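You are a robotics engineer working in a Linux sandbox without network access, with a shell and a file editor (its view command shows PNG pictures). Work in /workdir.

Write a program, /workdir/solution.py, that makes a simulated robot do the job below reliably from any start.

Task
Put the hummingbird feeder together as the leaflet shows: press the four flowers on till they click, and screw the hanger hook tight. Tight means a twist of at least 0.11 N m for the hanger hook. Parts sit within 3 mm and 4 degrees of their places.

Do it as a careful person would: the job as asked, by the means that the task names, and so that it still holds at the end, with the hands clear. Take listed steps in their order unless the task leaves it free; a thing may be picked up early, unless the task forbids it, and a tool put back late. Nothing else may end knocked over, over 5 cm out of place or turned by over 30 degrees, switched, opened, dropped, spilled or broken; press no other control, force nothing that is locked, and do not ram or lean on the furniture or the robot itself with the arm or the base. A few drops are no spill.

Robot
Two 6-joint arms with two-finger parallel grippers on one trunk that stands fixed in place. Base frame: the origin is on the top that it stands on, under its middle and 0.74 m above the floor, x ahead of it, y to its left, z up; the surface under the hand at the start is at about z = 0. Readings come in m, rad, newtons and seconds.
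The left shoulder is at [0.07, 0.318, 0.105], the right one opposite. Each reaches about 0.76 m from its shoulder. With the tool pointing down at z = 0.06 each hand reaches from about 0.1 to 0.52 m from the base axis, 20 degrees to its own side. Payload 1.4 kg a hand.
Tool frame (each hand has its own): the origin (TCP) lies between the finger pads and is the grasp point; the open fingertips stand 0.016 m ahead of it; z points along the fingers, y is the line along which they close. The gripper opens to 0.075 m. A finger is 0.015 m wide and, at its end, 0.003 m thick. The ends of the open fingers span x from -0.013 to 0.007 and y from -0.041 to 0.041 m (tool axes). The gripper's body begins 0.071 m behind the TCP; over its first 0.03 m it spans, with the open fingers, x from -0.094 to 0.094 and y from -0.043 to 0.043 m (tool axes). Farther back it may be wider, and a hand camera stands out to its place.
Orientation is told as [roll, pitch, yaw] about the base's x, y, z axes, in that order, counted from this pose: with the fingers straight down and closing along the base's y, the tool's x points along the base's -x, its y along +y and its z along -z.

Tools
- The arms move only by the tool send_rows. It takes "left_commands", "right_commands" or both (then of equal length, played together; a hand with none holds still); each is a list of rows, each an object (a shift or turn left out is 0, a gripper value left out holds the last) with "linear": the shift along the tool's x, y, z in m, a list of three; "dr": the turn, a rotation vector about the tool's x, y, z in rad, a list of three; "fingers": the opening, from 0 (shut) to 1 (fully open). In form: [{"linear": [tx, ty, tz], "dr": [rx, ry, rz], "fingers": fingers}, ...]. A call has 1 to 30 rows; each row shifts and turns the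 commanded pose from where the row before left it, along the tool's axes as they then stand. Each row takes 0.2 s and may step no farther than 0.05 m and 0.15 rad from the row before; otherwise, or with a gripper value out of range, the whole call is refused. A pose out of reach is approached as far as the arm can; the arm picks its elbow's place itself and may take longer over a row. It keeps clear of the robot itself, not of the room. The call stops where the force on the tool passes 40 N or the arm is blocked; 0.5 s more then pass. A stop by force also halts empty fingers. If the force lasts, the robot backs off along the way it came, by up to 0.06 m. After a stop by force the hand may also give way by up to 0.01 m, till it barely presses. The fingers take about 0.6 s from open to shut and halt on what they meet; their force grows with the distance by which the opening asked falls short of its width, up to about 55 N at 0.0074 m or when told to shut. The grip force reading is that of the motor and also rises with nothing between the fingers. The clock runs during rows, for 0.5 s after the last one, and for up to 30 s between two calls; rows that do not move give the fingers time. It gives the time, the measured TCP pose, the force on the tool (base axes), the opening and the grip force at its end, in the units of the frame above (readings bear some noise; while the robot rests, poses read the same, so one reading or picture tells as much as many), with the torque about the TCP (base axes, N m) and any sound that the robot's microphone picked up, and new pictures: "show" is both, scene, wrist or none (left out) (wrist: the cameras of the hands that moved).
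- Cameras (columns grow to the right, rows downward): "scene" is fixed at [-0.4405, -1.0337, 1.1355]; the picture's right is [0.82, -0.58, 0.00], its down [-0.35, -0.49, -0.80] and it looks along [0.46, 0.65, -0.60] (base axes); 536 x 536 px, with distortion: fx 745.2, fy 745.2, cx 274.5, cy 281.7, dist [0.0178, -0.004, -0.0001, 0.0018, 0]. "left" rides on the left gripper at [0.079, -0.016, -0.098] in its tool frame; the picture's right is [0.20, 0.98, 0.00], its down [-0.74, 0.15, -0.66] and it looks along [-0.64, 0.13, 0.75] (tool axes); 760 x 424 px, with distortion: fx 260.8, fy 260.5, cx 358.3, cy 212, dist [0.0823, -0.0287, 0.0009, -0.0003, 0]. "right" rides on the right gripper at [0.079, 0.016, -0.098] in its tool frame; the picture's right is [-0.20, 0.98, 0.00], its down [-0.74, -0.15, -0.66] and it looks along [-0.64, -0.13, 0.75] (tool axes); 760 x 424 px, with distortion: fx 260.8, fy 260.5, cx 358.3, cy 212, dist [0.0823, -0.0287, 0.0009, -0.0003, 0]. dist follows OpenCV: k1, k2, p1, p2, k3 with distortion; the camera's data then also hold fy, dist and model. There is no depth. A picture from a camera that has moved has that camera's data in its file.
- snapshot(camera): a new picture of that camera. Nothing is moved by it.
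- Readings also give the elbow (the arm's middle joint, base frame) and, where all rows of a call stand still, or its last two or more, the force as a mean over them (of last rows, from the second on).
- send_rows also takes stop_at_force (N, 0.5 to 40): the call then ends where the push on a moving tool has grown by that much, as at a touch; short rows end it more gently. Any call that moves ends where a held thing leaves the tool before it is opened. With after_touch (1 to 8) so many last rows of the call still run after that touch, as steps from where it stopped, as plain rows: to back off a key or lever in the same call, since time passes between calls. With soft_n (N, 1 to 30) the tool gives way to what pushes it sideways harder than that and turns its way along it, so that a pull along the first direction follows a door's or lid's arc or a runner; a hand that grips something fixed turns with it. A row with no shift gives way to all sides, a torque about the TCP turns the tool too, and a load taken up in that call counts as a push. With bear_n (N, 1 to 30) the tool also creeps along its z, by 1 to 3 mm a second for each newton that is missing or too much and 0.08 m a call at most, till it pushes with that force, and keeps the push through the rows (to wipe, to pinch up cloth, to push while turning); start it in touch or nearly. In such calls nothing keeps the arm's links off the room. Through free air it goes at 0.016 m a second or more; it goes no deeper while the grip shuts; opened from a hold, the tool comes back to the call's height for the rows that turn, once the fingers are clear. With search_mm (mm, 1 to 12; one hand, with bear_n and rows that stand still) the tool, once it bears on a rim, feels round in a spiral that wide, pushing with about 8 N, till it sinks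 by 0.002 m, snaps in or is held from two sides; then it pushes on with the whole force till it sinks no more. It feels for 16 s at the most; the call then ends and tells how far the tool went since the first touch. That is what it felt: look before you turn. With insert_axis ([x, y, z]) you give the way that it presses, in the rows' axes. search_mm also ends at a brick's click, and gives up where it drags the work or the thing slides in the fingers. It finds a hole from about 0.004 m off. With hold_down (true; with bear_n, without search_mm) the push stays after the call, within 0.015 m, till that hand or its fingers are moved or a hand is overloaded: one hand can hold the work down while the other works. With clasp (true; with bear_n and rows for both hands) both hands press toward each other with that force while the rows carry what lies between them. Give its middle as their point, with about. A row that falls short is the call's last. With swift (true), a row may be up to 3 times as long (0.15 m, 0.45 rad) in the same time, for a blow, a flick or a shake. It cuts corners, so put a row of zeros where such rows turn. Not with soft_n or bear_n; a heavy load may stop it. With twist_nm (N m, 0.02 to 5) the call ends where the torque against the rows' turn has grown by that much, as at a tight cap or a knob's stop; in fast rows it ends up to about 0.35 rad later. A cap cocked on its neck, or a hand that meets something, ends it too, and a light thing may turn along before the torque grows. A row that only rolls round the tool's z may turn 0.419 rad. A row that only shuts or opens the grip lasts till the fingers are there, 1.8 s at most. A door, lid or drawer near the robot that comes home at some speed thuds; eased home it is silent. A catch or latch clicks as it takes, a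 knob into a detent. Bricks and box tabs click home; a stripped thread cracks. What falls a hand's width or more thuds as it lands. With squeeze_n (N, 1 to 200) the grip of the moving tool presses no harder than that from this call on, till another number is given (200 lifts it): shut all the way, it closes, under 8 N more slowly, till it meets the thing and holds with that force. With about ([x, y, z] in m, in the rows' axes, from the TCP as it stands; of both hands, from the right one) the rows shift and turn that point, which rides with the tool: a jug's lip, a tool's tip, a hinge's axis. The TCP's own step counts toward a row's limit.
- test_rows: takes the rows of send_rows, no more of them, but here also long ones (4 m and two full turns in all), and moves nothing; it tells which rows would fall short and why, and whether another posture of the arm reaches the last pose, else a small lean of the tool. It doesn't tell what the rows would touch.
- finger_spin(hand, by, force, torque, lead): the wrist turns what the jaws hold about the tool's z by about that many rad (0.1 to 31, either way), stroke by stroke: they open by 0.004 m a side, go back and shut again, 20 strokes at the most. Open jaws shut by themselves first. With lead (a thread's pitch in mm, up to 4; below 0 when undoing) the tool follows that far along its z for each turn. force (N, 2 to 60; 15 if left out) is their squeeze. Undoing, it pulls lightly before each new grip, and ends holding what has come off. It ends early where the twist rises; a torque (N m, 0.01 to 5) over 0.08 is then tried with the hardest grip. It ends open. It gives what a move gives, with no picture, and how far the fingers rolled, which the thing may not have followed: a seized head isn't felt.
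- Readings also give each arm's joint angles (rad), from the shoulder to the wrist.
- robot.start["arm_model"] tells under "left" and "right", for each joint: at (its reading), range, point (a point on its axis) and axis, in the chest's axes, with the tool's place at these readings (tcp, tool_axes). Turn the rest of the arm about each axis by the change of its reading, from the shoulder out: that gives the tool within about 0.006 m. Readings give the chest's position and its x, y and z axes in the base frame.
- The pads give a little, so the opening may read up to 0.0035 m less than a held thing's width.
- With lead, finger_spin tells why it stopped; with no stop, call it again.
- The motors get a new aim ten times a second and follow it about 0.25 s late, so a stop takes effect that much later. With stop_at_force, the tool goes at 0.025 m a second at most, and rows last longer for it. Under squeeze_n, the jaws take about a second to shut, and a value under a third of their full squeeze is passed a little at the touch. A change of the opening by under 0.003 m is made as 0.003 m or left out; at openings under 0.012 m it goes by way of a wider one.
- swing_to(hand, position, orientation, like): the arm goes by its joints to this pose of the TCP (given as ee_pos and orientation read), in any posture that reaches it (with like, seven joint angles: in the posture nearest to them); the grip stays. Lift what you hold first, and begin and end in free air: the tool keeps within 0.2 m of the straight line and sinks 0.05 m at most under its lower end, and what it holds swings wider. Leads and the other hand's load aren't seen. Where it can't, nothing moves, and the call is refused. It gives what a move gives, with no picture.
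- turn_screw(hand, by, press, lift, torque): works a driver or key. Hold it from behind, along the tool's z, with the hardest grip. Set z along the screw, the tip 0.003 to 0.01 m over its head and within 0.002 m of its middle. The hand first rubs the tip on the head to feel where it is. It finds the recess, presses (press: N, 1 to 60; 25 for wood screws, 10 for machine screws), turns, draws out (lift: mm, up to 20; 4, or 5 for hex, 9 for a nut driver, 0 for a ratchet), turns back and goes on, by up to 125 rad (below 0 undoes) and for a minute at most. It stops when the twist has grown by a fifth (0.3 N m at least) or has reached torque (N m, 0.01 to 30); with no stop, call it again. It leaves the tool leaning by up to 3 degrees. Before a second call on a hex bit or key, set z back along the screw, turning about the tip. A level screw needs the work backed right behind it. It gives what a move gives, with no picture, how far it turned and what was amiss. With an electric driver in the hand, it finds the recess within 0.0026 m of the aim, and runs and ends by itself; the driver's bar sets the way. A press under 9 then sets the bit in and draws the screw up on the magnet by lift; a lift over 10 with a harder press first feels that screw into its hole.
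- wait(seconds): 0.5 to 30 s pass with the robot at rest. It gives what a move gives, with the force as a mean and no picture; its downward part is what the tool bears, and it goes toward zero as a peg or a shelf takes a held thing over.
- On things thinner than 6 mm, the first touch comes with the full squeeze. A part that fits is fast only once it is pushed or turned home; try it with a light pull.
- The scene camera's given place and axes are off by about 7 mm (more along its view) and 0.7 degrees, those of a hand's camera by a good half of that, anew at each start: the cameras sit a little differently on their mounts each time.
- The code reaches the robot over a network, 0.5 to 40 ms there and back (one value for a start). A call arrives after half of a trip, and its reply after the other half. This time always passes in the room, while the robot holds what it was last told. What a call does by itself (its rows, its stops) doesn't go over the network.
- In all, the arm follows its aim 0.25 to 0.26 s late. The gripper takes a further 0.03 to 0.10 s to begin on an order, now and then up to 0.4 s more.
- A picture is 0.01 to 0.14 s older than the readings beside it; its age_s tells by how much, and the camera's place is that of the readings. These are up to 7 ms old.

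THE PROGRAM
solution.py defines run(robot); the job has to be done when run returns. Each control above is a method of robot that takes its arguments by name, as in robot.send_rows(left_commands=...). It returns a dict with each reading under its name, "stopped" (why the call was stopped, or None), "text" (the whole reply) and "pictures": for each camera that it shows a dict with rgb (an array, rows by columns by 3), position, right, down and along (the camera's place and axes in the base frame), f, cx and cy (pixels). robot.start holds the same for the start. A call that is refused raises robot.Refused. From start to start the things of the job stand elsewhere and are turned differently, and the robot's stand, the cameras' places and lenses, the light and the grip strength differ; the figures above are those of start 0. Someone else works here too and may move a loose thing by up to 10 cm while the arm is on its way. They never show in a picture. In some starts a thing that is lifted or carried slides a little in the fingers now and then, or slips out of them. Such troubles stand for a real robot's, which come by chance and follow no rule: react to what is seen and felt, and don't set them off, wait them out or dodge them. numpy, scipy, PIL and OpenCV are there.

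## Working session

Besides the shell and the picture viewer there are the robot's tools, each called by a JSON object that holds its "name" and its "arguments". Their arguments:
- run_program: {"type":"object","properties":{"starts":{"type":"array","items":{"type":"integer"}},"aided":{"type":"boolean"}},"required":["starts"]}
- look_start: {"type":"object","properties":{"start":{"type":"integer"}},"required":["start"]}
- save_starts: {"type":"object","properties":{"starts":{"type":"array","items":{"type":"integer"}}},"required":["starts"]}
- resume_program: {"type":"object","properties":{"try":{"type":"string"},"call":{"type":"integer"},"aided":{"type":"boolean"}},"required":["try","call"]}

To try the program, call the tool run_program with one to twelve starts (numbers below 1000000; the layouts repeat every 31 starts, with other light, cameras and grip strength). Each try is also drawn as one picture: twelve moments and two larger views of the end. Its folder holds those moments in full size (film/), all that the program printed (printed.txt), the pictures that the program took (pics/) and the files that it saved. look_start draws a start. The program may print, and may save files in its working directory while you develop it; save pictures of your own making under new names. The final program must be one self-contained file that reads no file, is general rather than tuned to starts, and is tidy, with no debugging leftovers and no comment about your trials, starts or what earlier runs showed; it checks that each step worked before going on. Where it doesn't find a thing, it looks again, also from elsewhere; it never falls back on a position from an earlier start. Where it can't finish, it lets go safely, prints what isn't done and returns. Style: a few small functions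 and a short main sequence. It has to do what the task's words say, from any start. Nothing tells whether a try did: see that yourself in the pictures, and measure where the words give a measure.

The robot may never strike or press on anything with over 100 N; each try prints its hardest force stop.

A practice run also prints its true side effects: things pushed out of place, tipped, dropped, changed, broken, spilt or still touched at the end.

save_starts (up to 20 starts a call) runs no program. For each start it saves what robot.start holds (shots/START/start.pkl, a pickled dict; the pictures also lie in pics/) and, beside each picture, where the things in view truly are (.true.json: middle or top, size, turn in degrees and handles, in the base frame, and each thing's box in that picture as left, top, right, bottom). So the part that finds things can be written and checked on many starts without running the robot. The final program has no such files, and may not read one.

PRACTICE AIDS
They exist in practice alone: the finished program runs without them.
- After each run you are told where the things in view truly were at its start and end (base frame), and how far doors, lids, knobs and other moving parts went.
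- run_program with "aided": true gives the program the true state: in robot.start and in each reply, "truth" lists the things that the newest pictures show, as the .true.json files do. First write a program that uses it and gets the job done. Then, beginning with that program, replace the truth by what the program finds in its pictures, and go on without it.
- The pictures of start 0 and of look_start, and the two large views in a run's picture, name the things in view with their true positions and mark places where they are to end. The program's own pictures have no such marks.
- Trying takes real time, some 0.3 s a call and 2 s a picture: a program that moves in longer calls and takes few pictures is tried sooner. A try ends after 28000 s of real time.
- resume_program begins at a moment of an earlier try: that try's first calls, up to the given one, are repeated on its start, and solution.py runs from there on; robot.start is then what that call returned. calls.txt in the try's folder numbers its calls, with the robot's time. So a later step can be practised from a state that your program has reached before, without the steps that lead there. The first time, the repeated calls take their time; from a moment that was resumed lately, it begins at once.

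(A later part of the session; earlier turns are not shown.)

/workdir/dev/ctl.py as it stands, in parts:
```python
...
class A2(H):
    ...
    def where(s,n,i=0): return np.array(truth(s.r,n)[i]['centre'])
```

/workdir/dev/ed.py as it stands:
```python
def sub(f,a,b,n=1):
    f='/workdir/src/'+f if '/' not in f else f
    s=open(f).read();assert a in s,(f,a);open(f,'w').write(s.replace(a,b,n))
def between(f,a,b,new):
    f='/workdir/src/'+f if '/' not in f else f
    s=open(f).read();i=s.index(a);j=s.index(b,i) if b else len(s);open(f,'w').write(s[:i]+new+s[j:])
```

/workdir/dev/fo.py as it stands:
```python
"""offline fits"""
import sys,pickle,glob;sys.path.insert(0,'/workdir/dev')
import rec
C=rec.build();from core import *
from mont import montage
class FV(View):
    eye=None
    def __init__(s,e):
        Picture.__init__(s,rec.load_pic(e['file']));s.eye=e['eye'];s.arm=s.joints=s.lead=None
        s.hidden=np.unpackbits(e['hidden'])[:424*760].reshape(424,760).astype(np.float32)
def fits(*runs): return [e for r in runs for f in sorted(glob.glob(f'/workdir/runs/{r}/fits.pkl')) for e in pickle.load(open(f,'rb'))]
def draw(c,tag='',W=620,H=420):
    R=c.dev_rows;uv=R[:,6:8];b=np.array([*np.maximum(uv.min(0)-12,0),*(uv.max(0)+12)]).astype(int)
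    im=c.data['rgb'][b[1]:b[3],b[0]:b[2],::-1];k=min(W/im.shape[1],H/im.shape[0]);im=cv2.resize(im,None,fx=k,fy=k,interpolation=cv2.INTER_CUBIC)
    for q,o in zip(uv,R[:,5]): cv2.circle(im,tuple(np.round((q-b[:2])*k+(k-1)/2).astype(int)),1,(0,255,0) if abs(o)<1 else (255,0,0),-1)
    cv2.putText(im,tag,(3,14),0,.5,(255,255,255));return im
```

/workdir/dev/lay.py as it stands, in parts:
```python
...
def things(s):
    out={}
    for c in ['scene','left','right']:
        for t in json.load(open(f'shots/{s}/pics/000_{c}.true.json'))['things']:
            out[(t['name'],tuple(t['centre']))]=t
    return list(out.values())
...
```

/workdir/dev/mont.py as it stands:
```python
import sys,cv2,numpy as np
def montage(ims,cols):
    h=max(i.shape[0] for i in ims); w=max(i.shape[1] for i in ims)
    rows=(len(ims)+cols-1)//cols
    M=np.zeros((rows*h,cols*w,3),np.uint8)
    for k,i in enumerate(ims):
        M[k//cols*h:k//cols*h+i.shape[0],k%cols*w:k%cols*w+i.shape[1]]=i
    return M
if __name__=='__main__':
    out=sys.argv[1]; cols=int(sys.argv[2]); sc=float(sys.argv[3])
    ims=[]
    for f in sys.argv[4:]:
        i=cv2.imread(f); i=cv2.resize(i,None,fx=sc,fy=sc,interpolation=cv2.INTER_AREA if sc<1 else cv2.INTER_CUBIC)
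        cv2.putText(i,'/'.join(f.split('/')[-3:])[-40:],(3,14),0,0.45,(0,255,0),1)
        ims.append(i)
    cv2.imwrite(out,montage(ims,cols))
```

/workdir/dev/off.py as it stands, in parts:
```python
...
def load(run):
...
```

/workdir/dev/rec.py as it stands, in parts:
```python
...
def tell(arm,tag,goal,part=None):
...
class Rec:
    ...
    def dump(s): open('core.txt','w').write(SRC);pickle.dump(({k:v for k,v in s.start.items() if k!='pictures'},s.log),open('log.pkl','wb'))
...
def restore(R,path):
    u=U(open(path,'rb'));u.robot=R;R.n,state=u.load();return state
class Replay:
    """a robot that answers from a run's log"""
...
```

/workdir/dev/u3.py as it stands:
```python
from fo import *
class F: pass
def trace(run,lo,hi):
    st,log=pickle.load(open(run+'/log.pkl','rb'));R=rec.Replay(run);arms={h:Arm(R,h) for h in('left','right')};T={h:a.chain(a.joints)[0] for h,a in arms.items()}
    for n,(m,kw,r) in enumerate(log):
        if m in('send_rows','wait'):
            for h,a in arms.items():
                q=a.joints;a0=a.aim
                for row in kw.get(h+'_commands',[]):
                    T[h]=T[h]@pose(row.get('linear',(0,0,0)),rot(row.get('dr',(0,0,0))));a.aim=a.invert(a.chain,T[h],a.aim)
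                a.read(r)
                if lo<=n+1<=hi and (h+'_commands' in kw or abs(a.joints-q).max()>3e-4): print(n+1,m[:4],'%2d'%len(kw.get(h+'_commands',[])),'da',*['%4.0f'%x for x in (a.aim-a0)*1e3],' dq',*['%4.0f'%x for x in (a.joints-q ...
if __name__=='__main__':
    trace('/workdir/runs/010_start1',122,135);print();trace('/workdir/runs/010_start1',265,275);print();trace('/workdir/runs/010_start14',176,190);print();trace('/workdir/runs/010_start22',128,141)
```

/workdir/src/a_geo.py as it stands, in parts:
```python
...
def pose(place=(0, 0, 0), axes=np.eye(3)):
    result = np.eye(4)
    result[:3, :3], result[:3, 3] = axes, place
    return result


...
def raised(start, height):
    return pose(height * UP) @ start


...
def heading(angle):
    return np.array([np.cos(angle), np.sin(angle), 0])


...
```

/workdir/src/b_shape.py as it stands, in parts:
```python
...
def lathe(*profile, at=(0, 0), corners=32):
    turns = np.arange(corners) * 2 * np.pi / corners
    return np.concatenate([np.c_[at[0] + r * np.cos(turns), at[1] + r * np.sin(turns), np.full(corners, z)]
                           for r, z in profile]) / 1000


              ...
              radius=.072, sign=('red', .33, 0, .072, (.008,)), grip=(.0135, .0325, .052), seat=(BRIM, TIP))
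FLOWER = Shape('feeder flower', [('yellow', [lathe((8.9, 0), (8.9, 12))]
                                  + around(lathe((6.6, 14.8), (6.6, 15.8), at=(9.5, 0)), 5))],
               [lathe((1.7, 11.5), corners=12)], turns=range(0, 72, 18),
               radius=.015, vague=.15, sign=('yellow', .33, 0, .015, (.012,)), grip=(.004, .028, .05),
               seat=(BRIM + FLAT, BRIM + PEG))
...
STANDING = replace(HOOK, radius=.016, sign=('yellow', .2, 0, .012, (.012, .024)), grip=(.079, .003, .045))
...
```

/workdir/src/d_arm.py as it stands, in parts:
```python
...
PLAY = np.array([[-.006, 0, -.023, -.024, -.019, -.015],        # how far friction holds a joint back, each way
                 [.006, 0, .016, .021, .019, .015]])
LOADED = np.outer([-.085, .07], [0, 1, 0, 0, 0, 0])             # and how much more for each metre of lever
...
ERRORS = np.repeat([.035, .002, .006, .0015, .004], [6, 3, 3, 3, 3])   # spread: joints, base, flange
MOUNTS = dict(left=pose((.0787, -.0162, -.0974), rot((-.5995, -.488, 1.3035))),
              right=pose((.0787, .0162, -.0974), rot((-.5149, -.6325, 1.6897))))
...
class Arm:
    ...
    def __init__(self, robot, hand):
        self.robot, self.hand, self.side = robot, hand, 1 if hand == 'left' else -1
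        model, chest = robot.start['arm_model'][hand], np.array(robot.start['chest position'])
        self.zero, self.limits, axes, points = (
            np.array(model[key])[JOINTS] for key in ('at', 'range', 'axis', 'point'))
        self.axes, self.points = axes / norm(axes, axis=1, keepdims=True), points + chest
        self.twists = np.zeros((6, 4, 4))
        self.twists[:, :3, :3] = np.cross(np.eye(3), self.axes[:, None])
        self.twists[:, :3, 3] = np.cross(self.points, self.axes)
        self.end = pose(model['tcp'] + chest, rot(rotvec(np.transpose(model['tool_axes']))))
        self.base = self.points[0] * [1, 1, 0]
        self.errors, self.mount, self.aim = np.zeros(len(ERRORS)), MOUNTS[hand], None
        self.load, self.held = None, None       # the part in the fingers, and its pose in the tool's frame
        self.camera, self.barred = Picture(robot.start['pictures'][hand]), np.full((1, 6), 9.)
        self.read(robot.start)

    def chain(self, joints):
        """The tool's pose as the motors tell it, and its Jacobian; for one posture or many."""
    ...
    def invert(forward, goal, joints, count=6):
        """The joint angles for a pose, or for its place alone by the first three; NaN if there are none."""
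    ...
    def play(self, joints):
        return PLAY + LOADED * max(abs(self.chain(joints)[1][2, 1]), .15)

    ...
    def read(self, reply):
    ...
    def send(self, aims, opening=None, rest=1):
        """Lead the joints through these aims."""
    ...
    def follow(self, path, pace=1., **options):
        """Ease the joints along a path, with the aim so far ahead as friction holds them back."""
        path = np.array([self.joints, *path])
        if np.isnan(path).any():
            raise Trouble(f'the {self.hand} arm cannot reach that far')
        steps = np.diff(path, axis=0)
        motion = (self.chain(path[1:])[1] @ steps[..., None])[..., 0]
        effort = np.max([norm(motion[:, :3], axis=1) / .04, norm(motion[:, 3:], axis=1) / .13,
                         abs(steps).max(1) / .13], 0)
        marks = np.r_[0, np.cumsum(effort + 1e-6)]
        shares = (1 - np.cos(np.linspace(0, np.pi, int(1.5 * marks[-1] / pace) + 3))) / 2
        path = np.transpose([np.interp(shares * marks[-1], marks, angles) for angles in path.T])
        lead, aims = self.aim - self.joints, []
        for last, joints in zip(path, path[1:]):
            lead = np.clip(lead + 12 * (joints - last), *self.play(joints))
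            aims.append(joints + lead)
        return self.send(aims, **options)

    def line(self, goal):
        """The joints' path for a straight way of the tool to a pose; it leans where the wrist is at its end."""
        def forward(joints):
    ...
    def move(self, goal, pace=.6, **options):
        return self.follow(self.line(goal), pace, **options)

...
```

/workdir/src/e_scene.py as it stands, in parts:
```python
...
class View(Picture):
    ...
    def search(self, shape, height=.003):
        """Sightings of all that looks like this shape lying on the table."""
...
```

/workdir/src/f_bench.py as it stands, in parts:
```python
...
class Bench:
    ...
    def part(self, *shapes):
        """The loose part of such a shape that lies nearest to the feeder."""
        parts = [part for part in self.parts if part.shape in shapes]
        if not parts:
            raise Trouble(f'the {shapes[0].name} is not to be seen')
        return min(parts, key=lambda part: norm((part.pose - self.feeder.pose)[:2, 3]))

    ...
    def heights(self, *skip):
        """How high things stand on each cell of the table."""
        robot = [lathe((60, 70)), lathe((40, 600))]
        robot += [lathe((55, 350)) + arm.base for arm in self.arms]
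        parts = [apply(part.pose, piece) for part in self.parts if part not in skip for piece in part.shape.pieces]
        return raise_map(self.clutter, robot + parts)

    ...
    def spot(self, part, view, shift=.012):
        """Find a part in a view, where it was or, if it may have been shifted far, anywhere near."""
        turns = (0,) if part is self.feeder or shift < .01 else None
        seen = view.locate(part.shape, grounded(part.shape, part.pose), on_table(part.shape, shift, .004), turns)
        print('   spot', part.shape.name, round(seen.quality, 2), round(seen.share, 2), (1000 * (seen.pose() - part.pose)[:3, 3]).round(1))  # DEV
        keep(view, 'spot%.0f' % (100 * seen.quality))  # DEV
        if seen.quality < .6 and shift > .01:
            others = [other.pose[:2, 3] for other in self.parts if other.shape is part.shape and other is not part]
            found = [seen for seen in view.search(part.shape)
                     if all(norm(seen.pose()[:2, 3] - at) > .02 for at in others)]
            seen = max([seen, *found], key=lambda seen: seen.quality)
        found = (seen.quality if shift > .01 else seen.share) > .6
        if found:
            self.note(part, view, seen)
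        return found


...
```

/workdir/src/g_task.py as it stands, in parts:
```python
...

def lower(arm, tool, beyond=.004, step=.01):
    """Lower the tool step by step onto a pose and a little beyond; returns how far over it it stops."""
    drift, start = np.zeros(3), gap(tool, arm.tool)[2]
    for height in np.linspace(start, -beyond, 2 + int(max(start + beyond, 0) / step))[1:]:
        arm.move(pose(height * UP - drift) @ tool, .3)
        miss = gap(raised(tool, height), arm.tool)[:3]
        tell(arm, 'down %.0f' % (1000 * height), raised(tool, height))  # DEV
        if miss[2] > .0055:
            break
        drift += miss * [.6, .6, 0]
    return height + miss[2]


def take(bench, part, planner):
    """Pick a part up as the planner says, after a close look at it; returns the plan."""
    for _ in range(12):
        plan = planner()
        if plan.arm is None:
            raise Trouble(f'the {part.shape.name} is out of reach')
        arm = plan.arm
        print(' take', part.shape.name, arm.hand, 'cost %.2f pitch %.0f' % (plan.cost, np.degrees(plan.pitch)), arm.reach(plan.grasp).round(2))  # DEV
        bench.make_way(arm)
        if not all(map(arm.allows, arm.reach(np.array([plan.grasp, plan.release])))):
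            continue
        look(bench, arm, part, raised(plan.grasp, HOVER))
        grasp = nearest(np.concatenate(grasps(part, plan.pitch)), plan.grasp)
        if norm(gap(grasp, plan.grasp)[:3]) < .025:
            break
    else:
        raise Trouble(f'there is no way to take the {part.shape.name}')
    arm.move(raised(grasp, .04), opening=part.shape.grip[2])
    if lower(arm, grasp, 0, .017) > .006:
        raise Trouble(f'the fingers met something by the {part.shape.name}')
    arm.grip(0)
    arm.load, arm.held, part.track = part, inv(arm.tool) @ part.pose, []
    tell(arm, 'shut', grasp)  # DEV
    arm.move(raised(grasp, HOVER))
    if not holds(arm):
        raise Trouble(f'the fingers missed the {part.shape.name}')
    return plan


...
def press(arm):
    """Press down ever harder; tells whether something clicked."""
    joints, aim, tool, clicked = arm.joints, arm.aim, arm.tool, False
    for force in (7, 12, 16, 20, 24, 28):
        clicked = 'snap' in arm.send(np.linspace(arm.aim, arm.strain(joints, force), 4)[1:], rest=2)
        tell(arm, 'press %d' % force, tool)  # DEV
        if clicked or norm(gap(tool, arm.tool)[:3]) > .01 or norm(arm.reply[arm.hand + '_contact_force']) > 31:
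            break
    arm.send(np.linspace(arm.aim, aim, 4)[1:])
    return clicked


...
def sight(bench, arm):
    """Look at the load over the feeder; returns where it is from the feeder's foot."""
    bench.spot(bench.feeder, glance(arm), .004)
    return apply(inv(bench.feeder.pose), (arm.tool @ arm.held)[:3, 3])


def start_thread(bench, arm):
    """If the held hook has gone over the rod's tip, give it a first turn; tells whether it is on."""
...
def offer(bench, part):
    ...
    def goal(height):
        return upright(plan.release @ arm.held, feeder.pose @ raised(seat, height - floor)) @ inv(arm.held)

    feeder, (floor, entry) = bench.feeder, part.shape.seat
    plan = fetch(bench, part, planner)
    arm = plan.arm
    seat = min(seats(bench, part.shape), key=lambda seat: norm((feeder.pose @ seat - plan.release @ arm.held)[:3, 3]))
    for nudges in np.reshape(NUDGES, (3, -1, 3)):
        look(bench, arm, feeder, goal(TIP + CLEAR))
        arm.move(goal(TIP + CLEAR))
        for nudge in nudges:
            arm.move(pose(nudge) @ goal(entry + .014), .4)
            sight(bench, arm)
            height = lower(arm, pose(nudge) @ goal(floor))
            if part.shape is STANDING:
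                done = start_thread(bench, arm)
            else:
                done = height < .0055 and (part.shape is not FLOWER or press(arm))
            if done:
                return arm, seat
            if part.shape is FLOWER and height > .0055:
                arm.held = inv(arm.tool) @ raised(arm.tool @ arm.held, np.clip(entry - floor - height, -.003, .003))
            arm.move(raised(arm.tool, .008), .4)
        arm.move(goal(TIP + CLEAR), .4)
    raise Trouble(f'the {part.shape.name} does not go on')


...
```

```bash
cd /workdir; cat > dev/pecks.py <<'E'
"""per flower/hook/moat/cover: pecks needed, and the errors at the first peck"""
import sys,re,numpy as np
for run in sys.argv[1:]:
    T=open(run+'/log.txt').read();out=[]
    for blk in T.split(' take ')[1:]:
        name=blk.split()[1]
        if 'spot feeder 0' not in blk and 'spot feeder 1' not in blk: continue
        after=blk.split('] shut')[-1].split('] stroke')[0]
        if 'spot feeder 0' not in after: continue
        pe=[p for p in after.split('   held') if '] down' in p]
        if not pe: continue
        m=re.search(r'down (-?\d+) e\[\s*(\S+)\s+(\S+)\s+(\S+?)\s*\].*true z (\d+) tilt (\d+)(?: off \[\s*(\S+)\s+(\S+)\])?',pe[0])
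        dz=sum(float(re.findall(r'-?\d+\.\d*',p.split('[')[1])[2]) for p in after.split('   held')[1:] if after.index(p)<=after.index(pe[0]))
        fl={'flower':46.2,'cover':35.3,'moat':63.8,'ring':18,'hook':94}[name]
        out.append(f"{name[:4]} n{len(pe)}"+(f" z{int(m[5])-fl-int(m[1])-float(m[4]):+.1f}({dz:+.1f}) xy{m[7]},{m[8]}" if m and name in('flower','hook') else ''))
    print(run[-11:],'; '.join(out))
E
python dev/pecks.py runs/024_start{12,0,30,22,1,17}
```

```text
024_start12 ring n3; cove n1; flow n1 z+4.2(+6.4) xy0,-1; flow n18 z+4.0(+3.8) xy0,-2
/024_start0 ring n1; cove n1; flow n1 z+2.5(+3.8) xy0,2; flow n2 z-3.9(-4.5) xy5,2; flow n1 z-0.2(+2.4) xy0,1; flow n3 z-4.3(+0.4) xy3,3; moat n1; hook n1 z+2.0(-0.7) xy-2,1
024_start30 ring n1; cove n1; flow n1 z-1.0(+2.0) xy-1,1; flow n2 z-2.8(-0.1) xy0,-3; flow n1 z-1.2(+0.6) xy-1,-1; flow n1 z+5.2(+2.1) xy-1,0; moat n1; hook n9 z+2.5(-0.2) xy-3,1
024_start22 ring n1; cove n1; flow n4 z-3.3(-4.0) xy3,-1; flow n1 z+2.3(+0.2) xy-1,-2; flow n1 z+2.1(+0.9) xy-1,0; flow n13 z-6.5(-2.0) xy6,4; moat n1; hook n6 z+2.0(-0.3) xy-5,3
/024_start1 ring n1; cove n1; flow n2 z+3.2(-0.1) xy0,-2; flow n7 z-5.4(-1.7) xy4,3; flow n4 z-5.3(-1.2) xy4,2; flow n10 z-5.2(-1.3) xy6,8; moat n1
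024_start17 ring n1; cove n1; flow n4 z-4.5(-1.3) xy3,0; flow n1 z+1.7(+3.6) xy0,0
```

```bash
cd /workdir; for s in 30 22; do sed -n '/checkpoint p7/,/checkpoint p8/p' runs/024_start$s/log.txt | awk '/ take /{b=""} {b=b"\n"$0} END{print b}' | grep -v "down [0-9]" | sed 's/ dish \[/ d[/; s/spot feeder/F/; s/  */ /g; s/ w3.[0-9] | true//' | cut -c1-100 | head -42 | paste -sd'|' | fold -w 3000; echo; done
```

```text
| take hanger hook left cost 0.65 pitch 20 [ 1.06 -0.01 1.93 0.95 1.3 -0.7 ]| vantage [0. 0. 0.] -0.97| spot hanger hook 0.91 0.91 [-3. -6.8 -1.9]| [382 559s] shut e[-0.6 -1.1 -0.1] 0.3d f[0 0 6] z 0 tilt 0| vantage [ 0.04 -0.06 0. ] -0.73| held 0.86 [-0. -0.3 -0.3 33.1 -6.5 91.8]| F 0.77 0.82 [1.1 0.7 2.1]| held 0.86 [ -0.1 -0. 0.1 -10.7 -6.6 -26.1]| F 0.0 0.85 [-0.1 -0.2 0.6]| [393 575s] down -4 e[-3.5 0.2 2.7] 0.5d f[6 0 7] z 96 tilt 1 off [-5 2] d[0.343, 0.206] t0| held 0.82 [ 0.9 -0.4 -0.8 51.2 23.5 121. ]| F 0.0 0.83 [-0.4 -0.9 -0.6]| offset [-3. 4.3 93.7]| held 0.88 [ -0.7 0.3 0.4 -49.7 -9.9 -119. ]| F 0.0 0.82 [1. 0.8 0.9]| [402 583s] down -4 e[-4.4 -0. 3. ] 0.5d f[ 4 -2 6] z 96 tilt 0 off [-6 2] d[0.343, 0.206] t0| held 0.83 [ 0.6 -0.2 -0.3 -15.3 12.3 -51.8]| F 0.0 0.83 [-0.9 -0.6 -0.5]| offset [-3.1 3.9 93.5]| held 0.84 [-0.5 0.2 0.3 9.6 -5.4 31.3]| F 0.0 0.84 [0.9 0.7 0.5]| [411 592s] down -4 e[-4.1 0.7 3.1] 0.5d f[5 0 6] z 96 tilt 1 off [-6 1] d[0.343, 0.206] t0| held 0.82 [ 0.2 -0.3 -0.3 30.3 -16.7 78.3]| F 0.0 0.84 [-0.7 -0.6 -0.4]| offset [-3.1 2.8 93.6]| held 0.88 [ -0.5 0.4 0.3 -36.1 -3.7 -87.8]| F 0.0 0.84 [ 0.9 -0.1 0.5]| [422 603s] down -4 e[-3.8 -0. 3.4] 0.4d f[ 4 -3 7] z 96 tilt 0 off [-3 2] d[0.343, 0.206] t0| held 0.79 [ 0.2 -0.4 -0.5 34.9 -13.1 91.1]| F 0.0 0.82 [-0.6 0.4 -0.1]| offset [-2.3 2.3 94. ]| held 0.85 [ 0.2 0.3 -0.1 20.8 5.9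 73.1]| F 0.0 0.86 [1.1 0.6 0.5]| [431 612s] down -4 e[-4.6 0. 3.6] 0.6d f[ 4 -1 7] z 96 tilt 1 off [-5 2] d[0.343, 0.206] t0| held 0.8 [ 0.6 -0.2 -0.4 37.5 35.1 85.6]| F 0.0 0.83 [-1.5 -1.5 -0.5]| offset [-3.7 5.1 94.3]| held 0.93 [ -0.8 0.2 0.5 42.3 -24. 132.4]| F 0.0 0.83 [0.1 0.6 0.5]| [442 623s] down -4 e[-3.9 -0.2 3.4] 0.2d f[ 5 -2 6] z 96 tilt 0 off [-4 0] d[0.343, 0.206] t0| held 0.83 [ 0.4 -0.3 -0.3 -8.2 -8.2 -30.8]

| take hanger hook left cost 0.67 pitch 20 [-0.07 -0.18 2.09 0.99 1.79 0.79]| vantage [0. 0. 0.] -0.96| spot hanger hook 0.9 0.9 [ 0. 3.8 -2.4]| [509 690s] shut e[-0. -1.1 0.6] 0.3d f[-1 1 5] z 0 tilt 0| vantage [ 0.04 -0.06 0. ] -0.75| held 0.78 [ 0.3 -0.7 -0.1 42. -1.8 109.6]| F 0.68 0.76 [-0.8 -0.1 1. ]| held 0.7 [ 0.1 -0.1 -0.2 -29.5 30.9 -80.5]| F 0.0 0.88 [ 0.5 -0.3 0.3]| [520 706s] down -4 e[-3.3 2.2 3.3] 0.5d f[ 5 -1 6] z 96 tilt 1 off [-6 4] d[0.367, 0.145] t0| held 0.75 [ 1. -0. -0.3 -16.4 7. -40.3]| F 0.0 0.85 [ 0.2 0.6 -0.6]| offset [ 5. 2.9 93.9]| held 0.72 [ -0.9 0. -0.3 -10. 8.5 -27.4]| F 0.0 0.86 [ 1.1 -0.3 0.3]| [529 714s] down -4 e[-3.2 2.3 4.4] 0.9d f[ 2 0 11] z 95 tilt 2 off [-5 4] d[0.367, 0.145] t0| held 0.71 [ 1. 0.1 -0.7 -24.1 11.8 -48.9]| F 0.0 0.85 [-1.1 0.5 -0.1]| offset [ 5. 1.7 94.6]| held 0.79 [ -0.6 0.1 -0. -15.1 -6.1 -34.1]| F 0.0 0.87 [ 0.5 -0.9 0.1]| [538 724s] down -4 e[-4.8 2.7 4.9] 0.6d f[4 0 6] z 95 tilt 2 off [-7 3] d[0.367, 0.145] t0| held 0.69 [ 0.9 -0.3 -0.5 -48.7 -5.7 -130.1]| F 0.0 0.84 [-0.9 0.7 -0. ]| offset [ 4.5 4. 94.9]| held 0.77 [-0.7 0.3 -0.1 13.5 -3.3 49.5]| F 0.0 0.86 [1.5 0.2 0.3]| [546 731s] down -4 e[-4.5 1.7 5.2] 0.8d f[ 5 -2 6] z 96 tilt 1 off [-4 5] d[0.367, 0.145] t0| held 0.74 [ 0.4 -0.2 -0.2 81.3 -16.2 200.5]| F 0.0 0.86 [-1.8 -0.8 -0.2]| offset [ 5.5 0.4 95.4]| held 0.69 [-0.1 0.1 -0.2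 -1.6 10. -3.1]| F 0.0 0.87 [1.2 0.2 0.5]| [555 740s] down -4 e[-4.5 2.6 5.2] 0.3d f[ 5 -2 7] z 95 tilt 2 off [-6 3] d[0.367, 0.145] t0| held 0.64 [ 0.5 -0.2 -0.4 -21.5 13.8 -69.8]| F 0.0 0.85 [-1.3 -0. -0.2]| offset [ 4.8 3.2 95.7]| held 0.71 [-0.3 0.2 0.1 -6.8 -9.5 -2.7]| F 0.0 0.88 [1.3 0.3 0.2]| [564 749s] down -4 e[-2.6 0.9 4. ] 0.1d f[ 5 -4 6] z 94 tilt 1 off [-1 0] d[0.367, 0.146] t0| held 0.74 [ 2.1 -0.1 -0.3 44. -16.5 118.2]
```

```bash
cd /workdir; cat > /tmp/t.py <<'E'
import sys;sys.path.insert(0,'/workdir/dev')
from u3 import *
trace('/workdir/runs/024_start30',396,412)
E
python /tmp/t.py | grep send; grep "\[\(39[0-9]\|40[0-9]\|41[0-2]\) " runs/024_start30/log.txt | cut -c1-110
```

```text
396 send  4 da   -3   45  -86   98   -1    2  dq   -4    8  -35   33    2   -1  lead   -1   19  -29   21   14  -14
396 send  0 da    0    0    0    0    0    0  dq    3   -0    0    0    4    4  lead   -6   -9   11   20    7   -0
397 send  3 da   18  -51  -21    3   10   -2  dq    6   -2  -34   13    4   -1  lead   11  -30  -15   10   21  -15
397 send  0 da    0    0    0    0    0    0  dq    0   -0    1   -0    0    0  lead   -6   -9   11   21    7   -0
401 send  4 da  -18   -3   79  -75  -49   -8  dq   -4   -5   50  -36  -11   -8  lead   -3  -27   14  -28  -18  -14
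401 send  0 da    0    0    0    0    0    0  dq    0   -0    1   -0    0    0  lead   -5   -9   10   20    9    1
402 send  4 da   -6   -5   46  -43   -5   10  dq    0  -20   42  -28   -2    0  lead  -10  -12   18  -43  -20   -4
402 send  0 da    0    0    0    0    0    0  dq   -0   -1    1   -0   -0   -0  lead   -4   -8   10   20    9    1
406 send  4 da    2   39  -81   96   -1   -3  dq   -0    9  -32   32   -0   -2  lead   -6   18  -31   21  -19   -5
406 send  0 da    0    0    0    0    0    0  dq   -0   -1    1   -0   -0   -0  lead   -3   -7    8   21   10    3
407 send  4 da   18   12  -43   21   45   31  dq    7   13  -41   20   12   13  lead    5   17  -34   22   15   13
407 send  0 da    0    0    0    0    0    0  dq   -0    3   -2    3   -0   -0  lead   -3  -10   10   18   10    3
410 send  4 da    3  -51   94  -88   -9    3  dq    2  -10   50  -38   -2    4  lead    6  -24   11  -29    8   12
410 send  0 da    0    0    0    0    0    0  dq   -0   -1    1   -0   -0   -0  lead   -3   -9    9   19   10    3
411 send  4 da    1   -5   37  -37   12  -30  dq    2  -18   30  -21    2   -1  lead    5  -12   18  -45   18  -17
  [392 573s] down 5 e[-1.5  0.2 -1.5] 0.5d f[ 6 -2  4] w3.2 | true z 100 tilt 1 off [-3  1] dish [0.343, 0.206
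  [393 575s] down -4 e[-3.5  0.2  2.7] 0.5d f[6 0 7] w3.2 | true z 96 tilt 1 off [-5  2] dish [0.343, 0.206] t
  [401 582s] down 5 e[-1.8  0.3 -1.3] 0.7d f[ 6 -2  4] w3.2 | true z 101 tilt 0 off [-3  2] dish [0.343, 0.206
  [402 583s] down -4 e[-4.4 -0.   3. ] 0.5d f[ 4 -2  6] w3.2 | true z 96 tilt 0 off [-6  2] dish [0.343, 0.206
  [410 591s] down 4 e[-2.3  0.7 -2.1] 0.9d f[6 0 3] w3.2 | true z 98 tilt 0 off [-4  1] dish [0.343, 0.206] t0
  [411 592s] down -4 e[-4.1  0.7  3.1] 0.5d f[5 0 6] w3.2 | true z 96 tilt 1 off [-6  1] dish [0.343, 0.206] t
```

```bash
cd /workdir; cat > dev/v1.py <<'E'
from fo import *
import re
def data(run):
    st,log=pickle.load(open(run+'/log.pkl','rb'));R=rec.Replay(run);arms={h:Arm(R,h) for h in('left','right')};T={h:a.chain(a.joints)[0] for h,a in arms.items()}
    tags={int(m[1]):(m[2],m[3]) for m in re.finditer(r'\[(\d+) \d+s\] (\w+) (-?\d+)?',open(run+'/log.txt').read())};out=[]
    for n,(m,kw,r) in enumerate(log):
        if m in('send_rows','wait','swing_to'):
            for h,a in arms.items():
                q=a.joints;a0=a.aim
                if m=='swing_to' and kw['hand']==h: a.aim=a.joints;T[h]=a.chain(a.aim)[0]
                for row in kw.get(h+'_commands',[]):
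                    T[h]=T[h]@pose(row.get('linear',(0,0,0)),rot(row.get('dr',(0,0,0))));a.aim=a.invert(a.chain,T[h],a.aim)
                a.read(r);k=len(kw.get(h+'_commands',[]))
                if k>1: out.append(dict(h=h,k=k,tag=tags.get(n+1,('',None)),da=a.aim-a0,dq=a.joints-q,lead=a.aim-a.joints,play=a.play(a.joints),J=a.chain(a.joints)[1],f=r[h+'_contact_force']))
    return out
D=[data(f'/workdir/runs/024_start{s}') for s in (0,1,12,22,30,17)]
pickle.dump(D,open('/tmp/D.pkl','wb'))
E
python dev/v1.py; cat > /tmp/t.py <<'E'
import pickle,numpy as np
np.set_printoptions(suppress=True,linewidth=200,precision=1)
D=pickle.load(open('/tmp/D.pkl','rb'))
for rate,both,kmax in ((0,0,9),(.3,0,9),(.6,0,9),(1,0,9),(.3,.5,9),(.6,.3,9),(.3,0,30),(.5,0,30)):
    E=[];X=[]
    for d in D:
        b={h:np.zeros((2,6)) for h in('left','right')}
        for c in d:
            free=c['tag'][0] in('','down') and (c['tag'][0]=='' or int(c['tag'][1])>=(8 if False else 1)) and c['f'][2]<7 and c['k']<=kmax
            if not free: continue
            s=(c['dq']>0).astype(int);mv=(abs(c['dq'])>.005)&(c['da']*c['dq']>0)
            e=(c['lead']-(c['play']+b[c['h']])[s,range(6)])*mv
            if c['tag'][0]=='down': E.append(np.where(mv,e,np.nan));X.append(c['J'][:3]@e)
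            b[c['h']][s,range(6)]+=rate*np.clip(e,-.01,.01);b[c['h']][1-s,range(6)]+=rate*both*np.clip(e,-.01,.01)
    E=np.array(E);X=np.array(X);print(rate,both,kmax,1e3*np.sqrt(np.nanmean(E**2,0)),1e3*np.nanmean(E,0),'xy %.2f z %.2f'%(1e3*np.sqrt((X[:,:2]**2).sum(1).mean()),1e3*np.sqrt((X[:,2]**2).mean())))
E
python /tmp/t.py
```

```text
0 0 9 [4.  4.9 6.9 7.4 4.6 5.2] [-0.6  0.4 -0.4  0.5 -0.2 -0.2] xy 1.86 z 2.11
0.3 0 9 [3.3 4.4 5.9 6.2 3.7 3.8] [-0.8  0.4  0.  -0.7 -0.5 -0.4] xy 1.43 z 1.70
0.6 0 9 [3.5 4.9 6.  6.1 4.1 4.1] [-0.9  0.5  0.  -0.5 -0.3 -0.3] xy 1.42 z 1.79
1 0 9 [3.9 5.7 6.5 6.4 4.9 4.6] [-0.8  0.6  0.  -0.4 -0.1 -0.2] xy 1.57 z 2.02
0.3 0.5 9 [3.2 4.3 5.8 6.1 3.5 3.8] [-0.8  0.4  0.1 -0.6 -0.5 -0.5] xy 1.40 z 1.67
0.6 0.3 9 [3.5 4.8 5.9 6.1 3.9 4. ] [-0.9  0.5  0.1 -0.6 -0.3 -0.3] xy 1.39 z 1.76
0.3 0 30 [2.8 4.4 5.8 6.2 3.6 4. ] [-0.6  0.4 -0.  -1.  -0.2 -0.5] xy 1.35 z 1.64
0.5 0 30 [3.  4.6 5.9 6.1 3.9 4.3] [-0.5  0.4 -0.  -0.8 -0.1 -0.5] xy 1.32 z 1.66
```

```bash
cd /workdir; cat > /tmp/e.py <<'E'
import sys;sys.path.insert(0,'/workdir/dev')
from ed import *
sub('b_shape.py',"[lathe((8.9, 0), (8.9, 12))]","[lathe((8.85, 0), (8.85, 12))]")
sub('b_shape.py',"lathe((6.6, 14.8), (6.6, 15.8), at=(9.5, 0))","lathe((6.55, 14.8), (6.55, 15.8), at=(9.4, 0))")
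sub('b_shape.py',"vague=.15","vague=.008")
sub('d_arm.py',"        return PLAY + LOADED *","        return PLAY + self.bias + LOADED *")
sub('d_arm.py',"self.errors, self.mount, self.aim = np.zeros(len(ERRORS)), MOUNTS[hand], None","self.errors, self.bias, self.mount, self.aim = np.zeros(len(ERRORS)), 0 * PLAY, MOUNTS[hand], None")
sub('d_arm.py',"""            aims.append(joints + lead)
        return self.send(aims, **options)
""","""            aims.append(joints + lead)
        self.send(aims, **options)
        sliding = (lead == self.play(joints)) & ((self.joints - path[0]) * [[-1], [1]] > .005)
        self.bias = np.clip(self.bias + .4 * sliding * np.clip(joints - self.joints, -.01, .01), -.015, .015)
""")
sub('d_arm.py',"        return self.follow(self.line(goal)","        self.follow(self.line(goal)")
sub('f_bench.py',"        found = (seen.quality if shift > .01 else seen.share) > .6\n","        found = seen.share > .6 and (seen.quality > .35 or part is self.feeder)\n")
sub('f_bench.py',"if seen.quality < .6 and shift > .01:","if seen.share < .7 and shift > .01:")
sub('f_bench.py',"""            found = [seen for seen in view.search(part.shape)
                     if all(norm(seen.pose()[:2, 3] - at) > .02 for at in others)]
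            seen = max([seen, *found], key=lambda seen: seen.quality)""","""            found = [seen for seen in view.search(part.shape)
                     if seen.quality > .5 and all(norm(seen.pose()[:2, 3] - at) > .02 for at in others)]
            seen = max([seen, *found], key=lambda seen: seen.share)""")
between('g_task.py',"def lower(","def take(",'''def lower(arm, tool, beyond=.004, step=.01):
    """Lower the tool step by step onto a pose and a little beyond; returns by how much it misses it."""
    drift, start = np.zeros(3), gap(tool, arm.tool)[2]
    for height in np.linspace(start, -beyond, 2 + int(max(start + beyond, 0) / step))[1:]:
        bias = arm.bias
        arm.move(pose(height * UP - drift) @ tool, .3)
        miss = gap(raised(tool, height), arm.tool)[:3]
        tell(arm, 'down %.0f' % (1000 * height), raised(tool, height))  # DEV
        if miss[2] > .002:
            arm.bias = bias
        if miss[2] > .0055:
            break
        drift += miss * [.4, .4, 0]
    return miss + height * UP


''')
sub('g_task.py',"if lower(arm, grasp, 0, .017) > .006","if lower(arm, grasp, 0, .017)[2] > .006")
sub('g_task.py',"(7, 12, 16, 20, 24, 28)","(10, 16, 21, 26)")
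between('g_task.py',"        for nudge in nudges:","            arm.move(raised(arm.tool, .008), .4)",'''        drift = np.zeros(3)
        for nudge in nudges:
            arm.move(pose(nudge - drift) @ goal(entry + .014), .4)
            sight(bench, arm)
            miss = lower(arm, pose(nudge - drift) @ goal(floor))
            if part.shape is STANDING:
                done = start_thread(bench, arm)
            elif part.shape is FLOWER:
                done = miss[2] < .0075 and press(arm)
            else:
                done = miss[2] < .0055
            if done:
                return arm, seat
            drift += (miss - drift) * [.5, .5, 0]
''')
E
python /tmp/e.py; cat > dev/cm.py <<'E'
"""clutter maps of checkpoints with the true leaflet"""
from fo import *
from lay import things
import os
def show(B,s,extra=None):
    H=B.heights();im=cv2.applyColorMap(np.uint8(np.clip(H/.28,0,1)**.6*255),cv2.COLORMAP_JET);im[B.table&(H==0)]=(90,40,0)
    P=lambda p:tuple(int(x) for x in np.round((np.array(p)[:2]-GRID[0,0,:2])[::-1]/CELL))
    for t in things(s%31):
        if 'leaflet' in t['name']:
            a=rad(t['yaw']);u=heading(a)*t['size'][0]/2;c=np.array(t['centre']);cv2.line(im,P(c-u),P(c+u),(255,255,255),1);print(s,t['size'],t['tilt'],t['foot_top_z'],t['centre'])
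        elif not any(k in t['name'] for k in('feeder','dish','ring','moat','hanger')): cv2.circle(im,P(t['centre']),int(t['size'][0]/2/CELL),(255,255,255),1)
    if extra is not None:
        for p in extra: cv2.circle(im,P(p),0,(255,0,255),-1)
    return np.ascontiguousarray(im[::-1,::-1][10:240,20:380])
if __name__=='__main__':
    os.chdir('/workdir');ims=[]
    for run in sys.argv[1:]:
        R=rec.Rec(rec.Replay(run));B,=rec.restore(R,run+'/ck_p0.pkl');s=int(run.split('start')[1]);ims.append(cv2.resize(show(B,s),None,fx=1.3,fy=1.3))
    cv2.imwrite('/tmp/m.png',montage(ims,3))
E
python dev/cm.py runs/024_start{7,5,12,22,30,17}
```

```text
7 [0.42, 0.193, 0.265] 0 [0.0, 0.265] [0.609, 0.191, 0.133]
5 [0.42, 0.193, 0.265] 0 [0.0, 0.265] [0.609, 0.304, 0.133]
12 [0.42, 0.193, 0.265] 0 [0.0, 0.265] [0.621, 0.044, 0.133]
22 [0.42, 0.193, 0.265] 0 [0.0, 0.265] [0.597, 0.211, 0.133]
```

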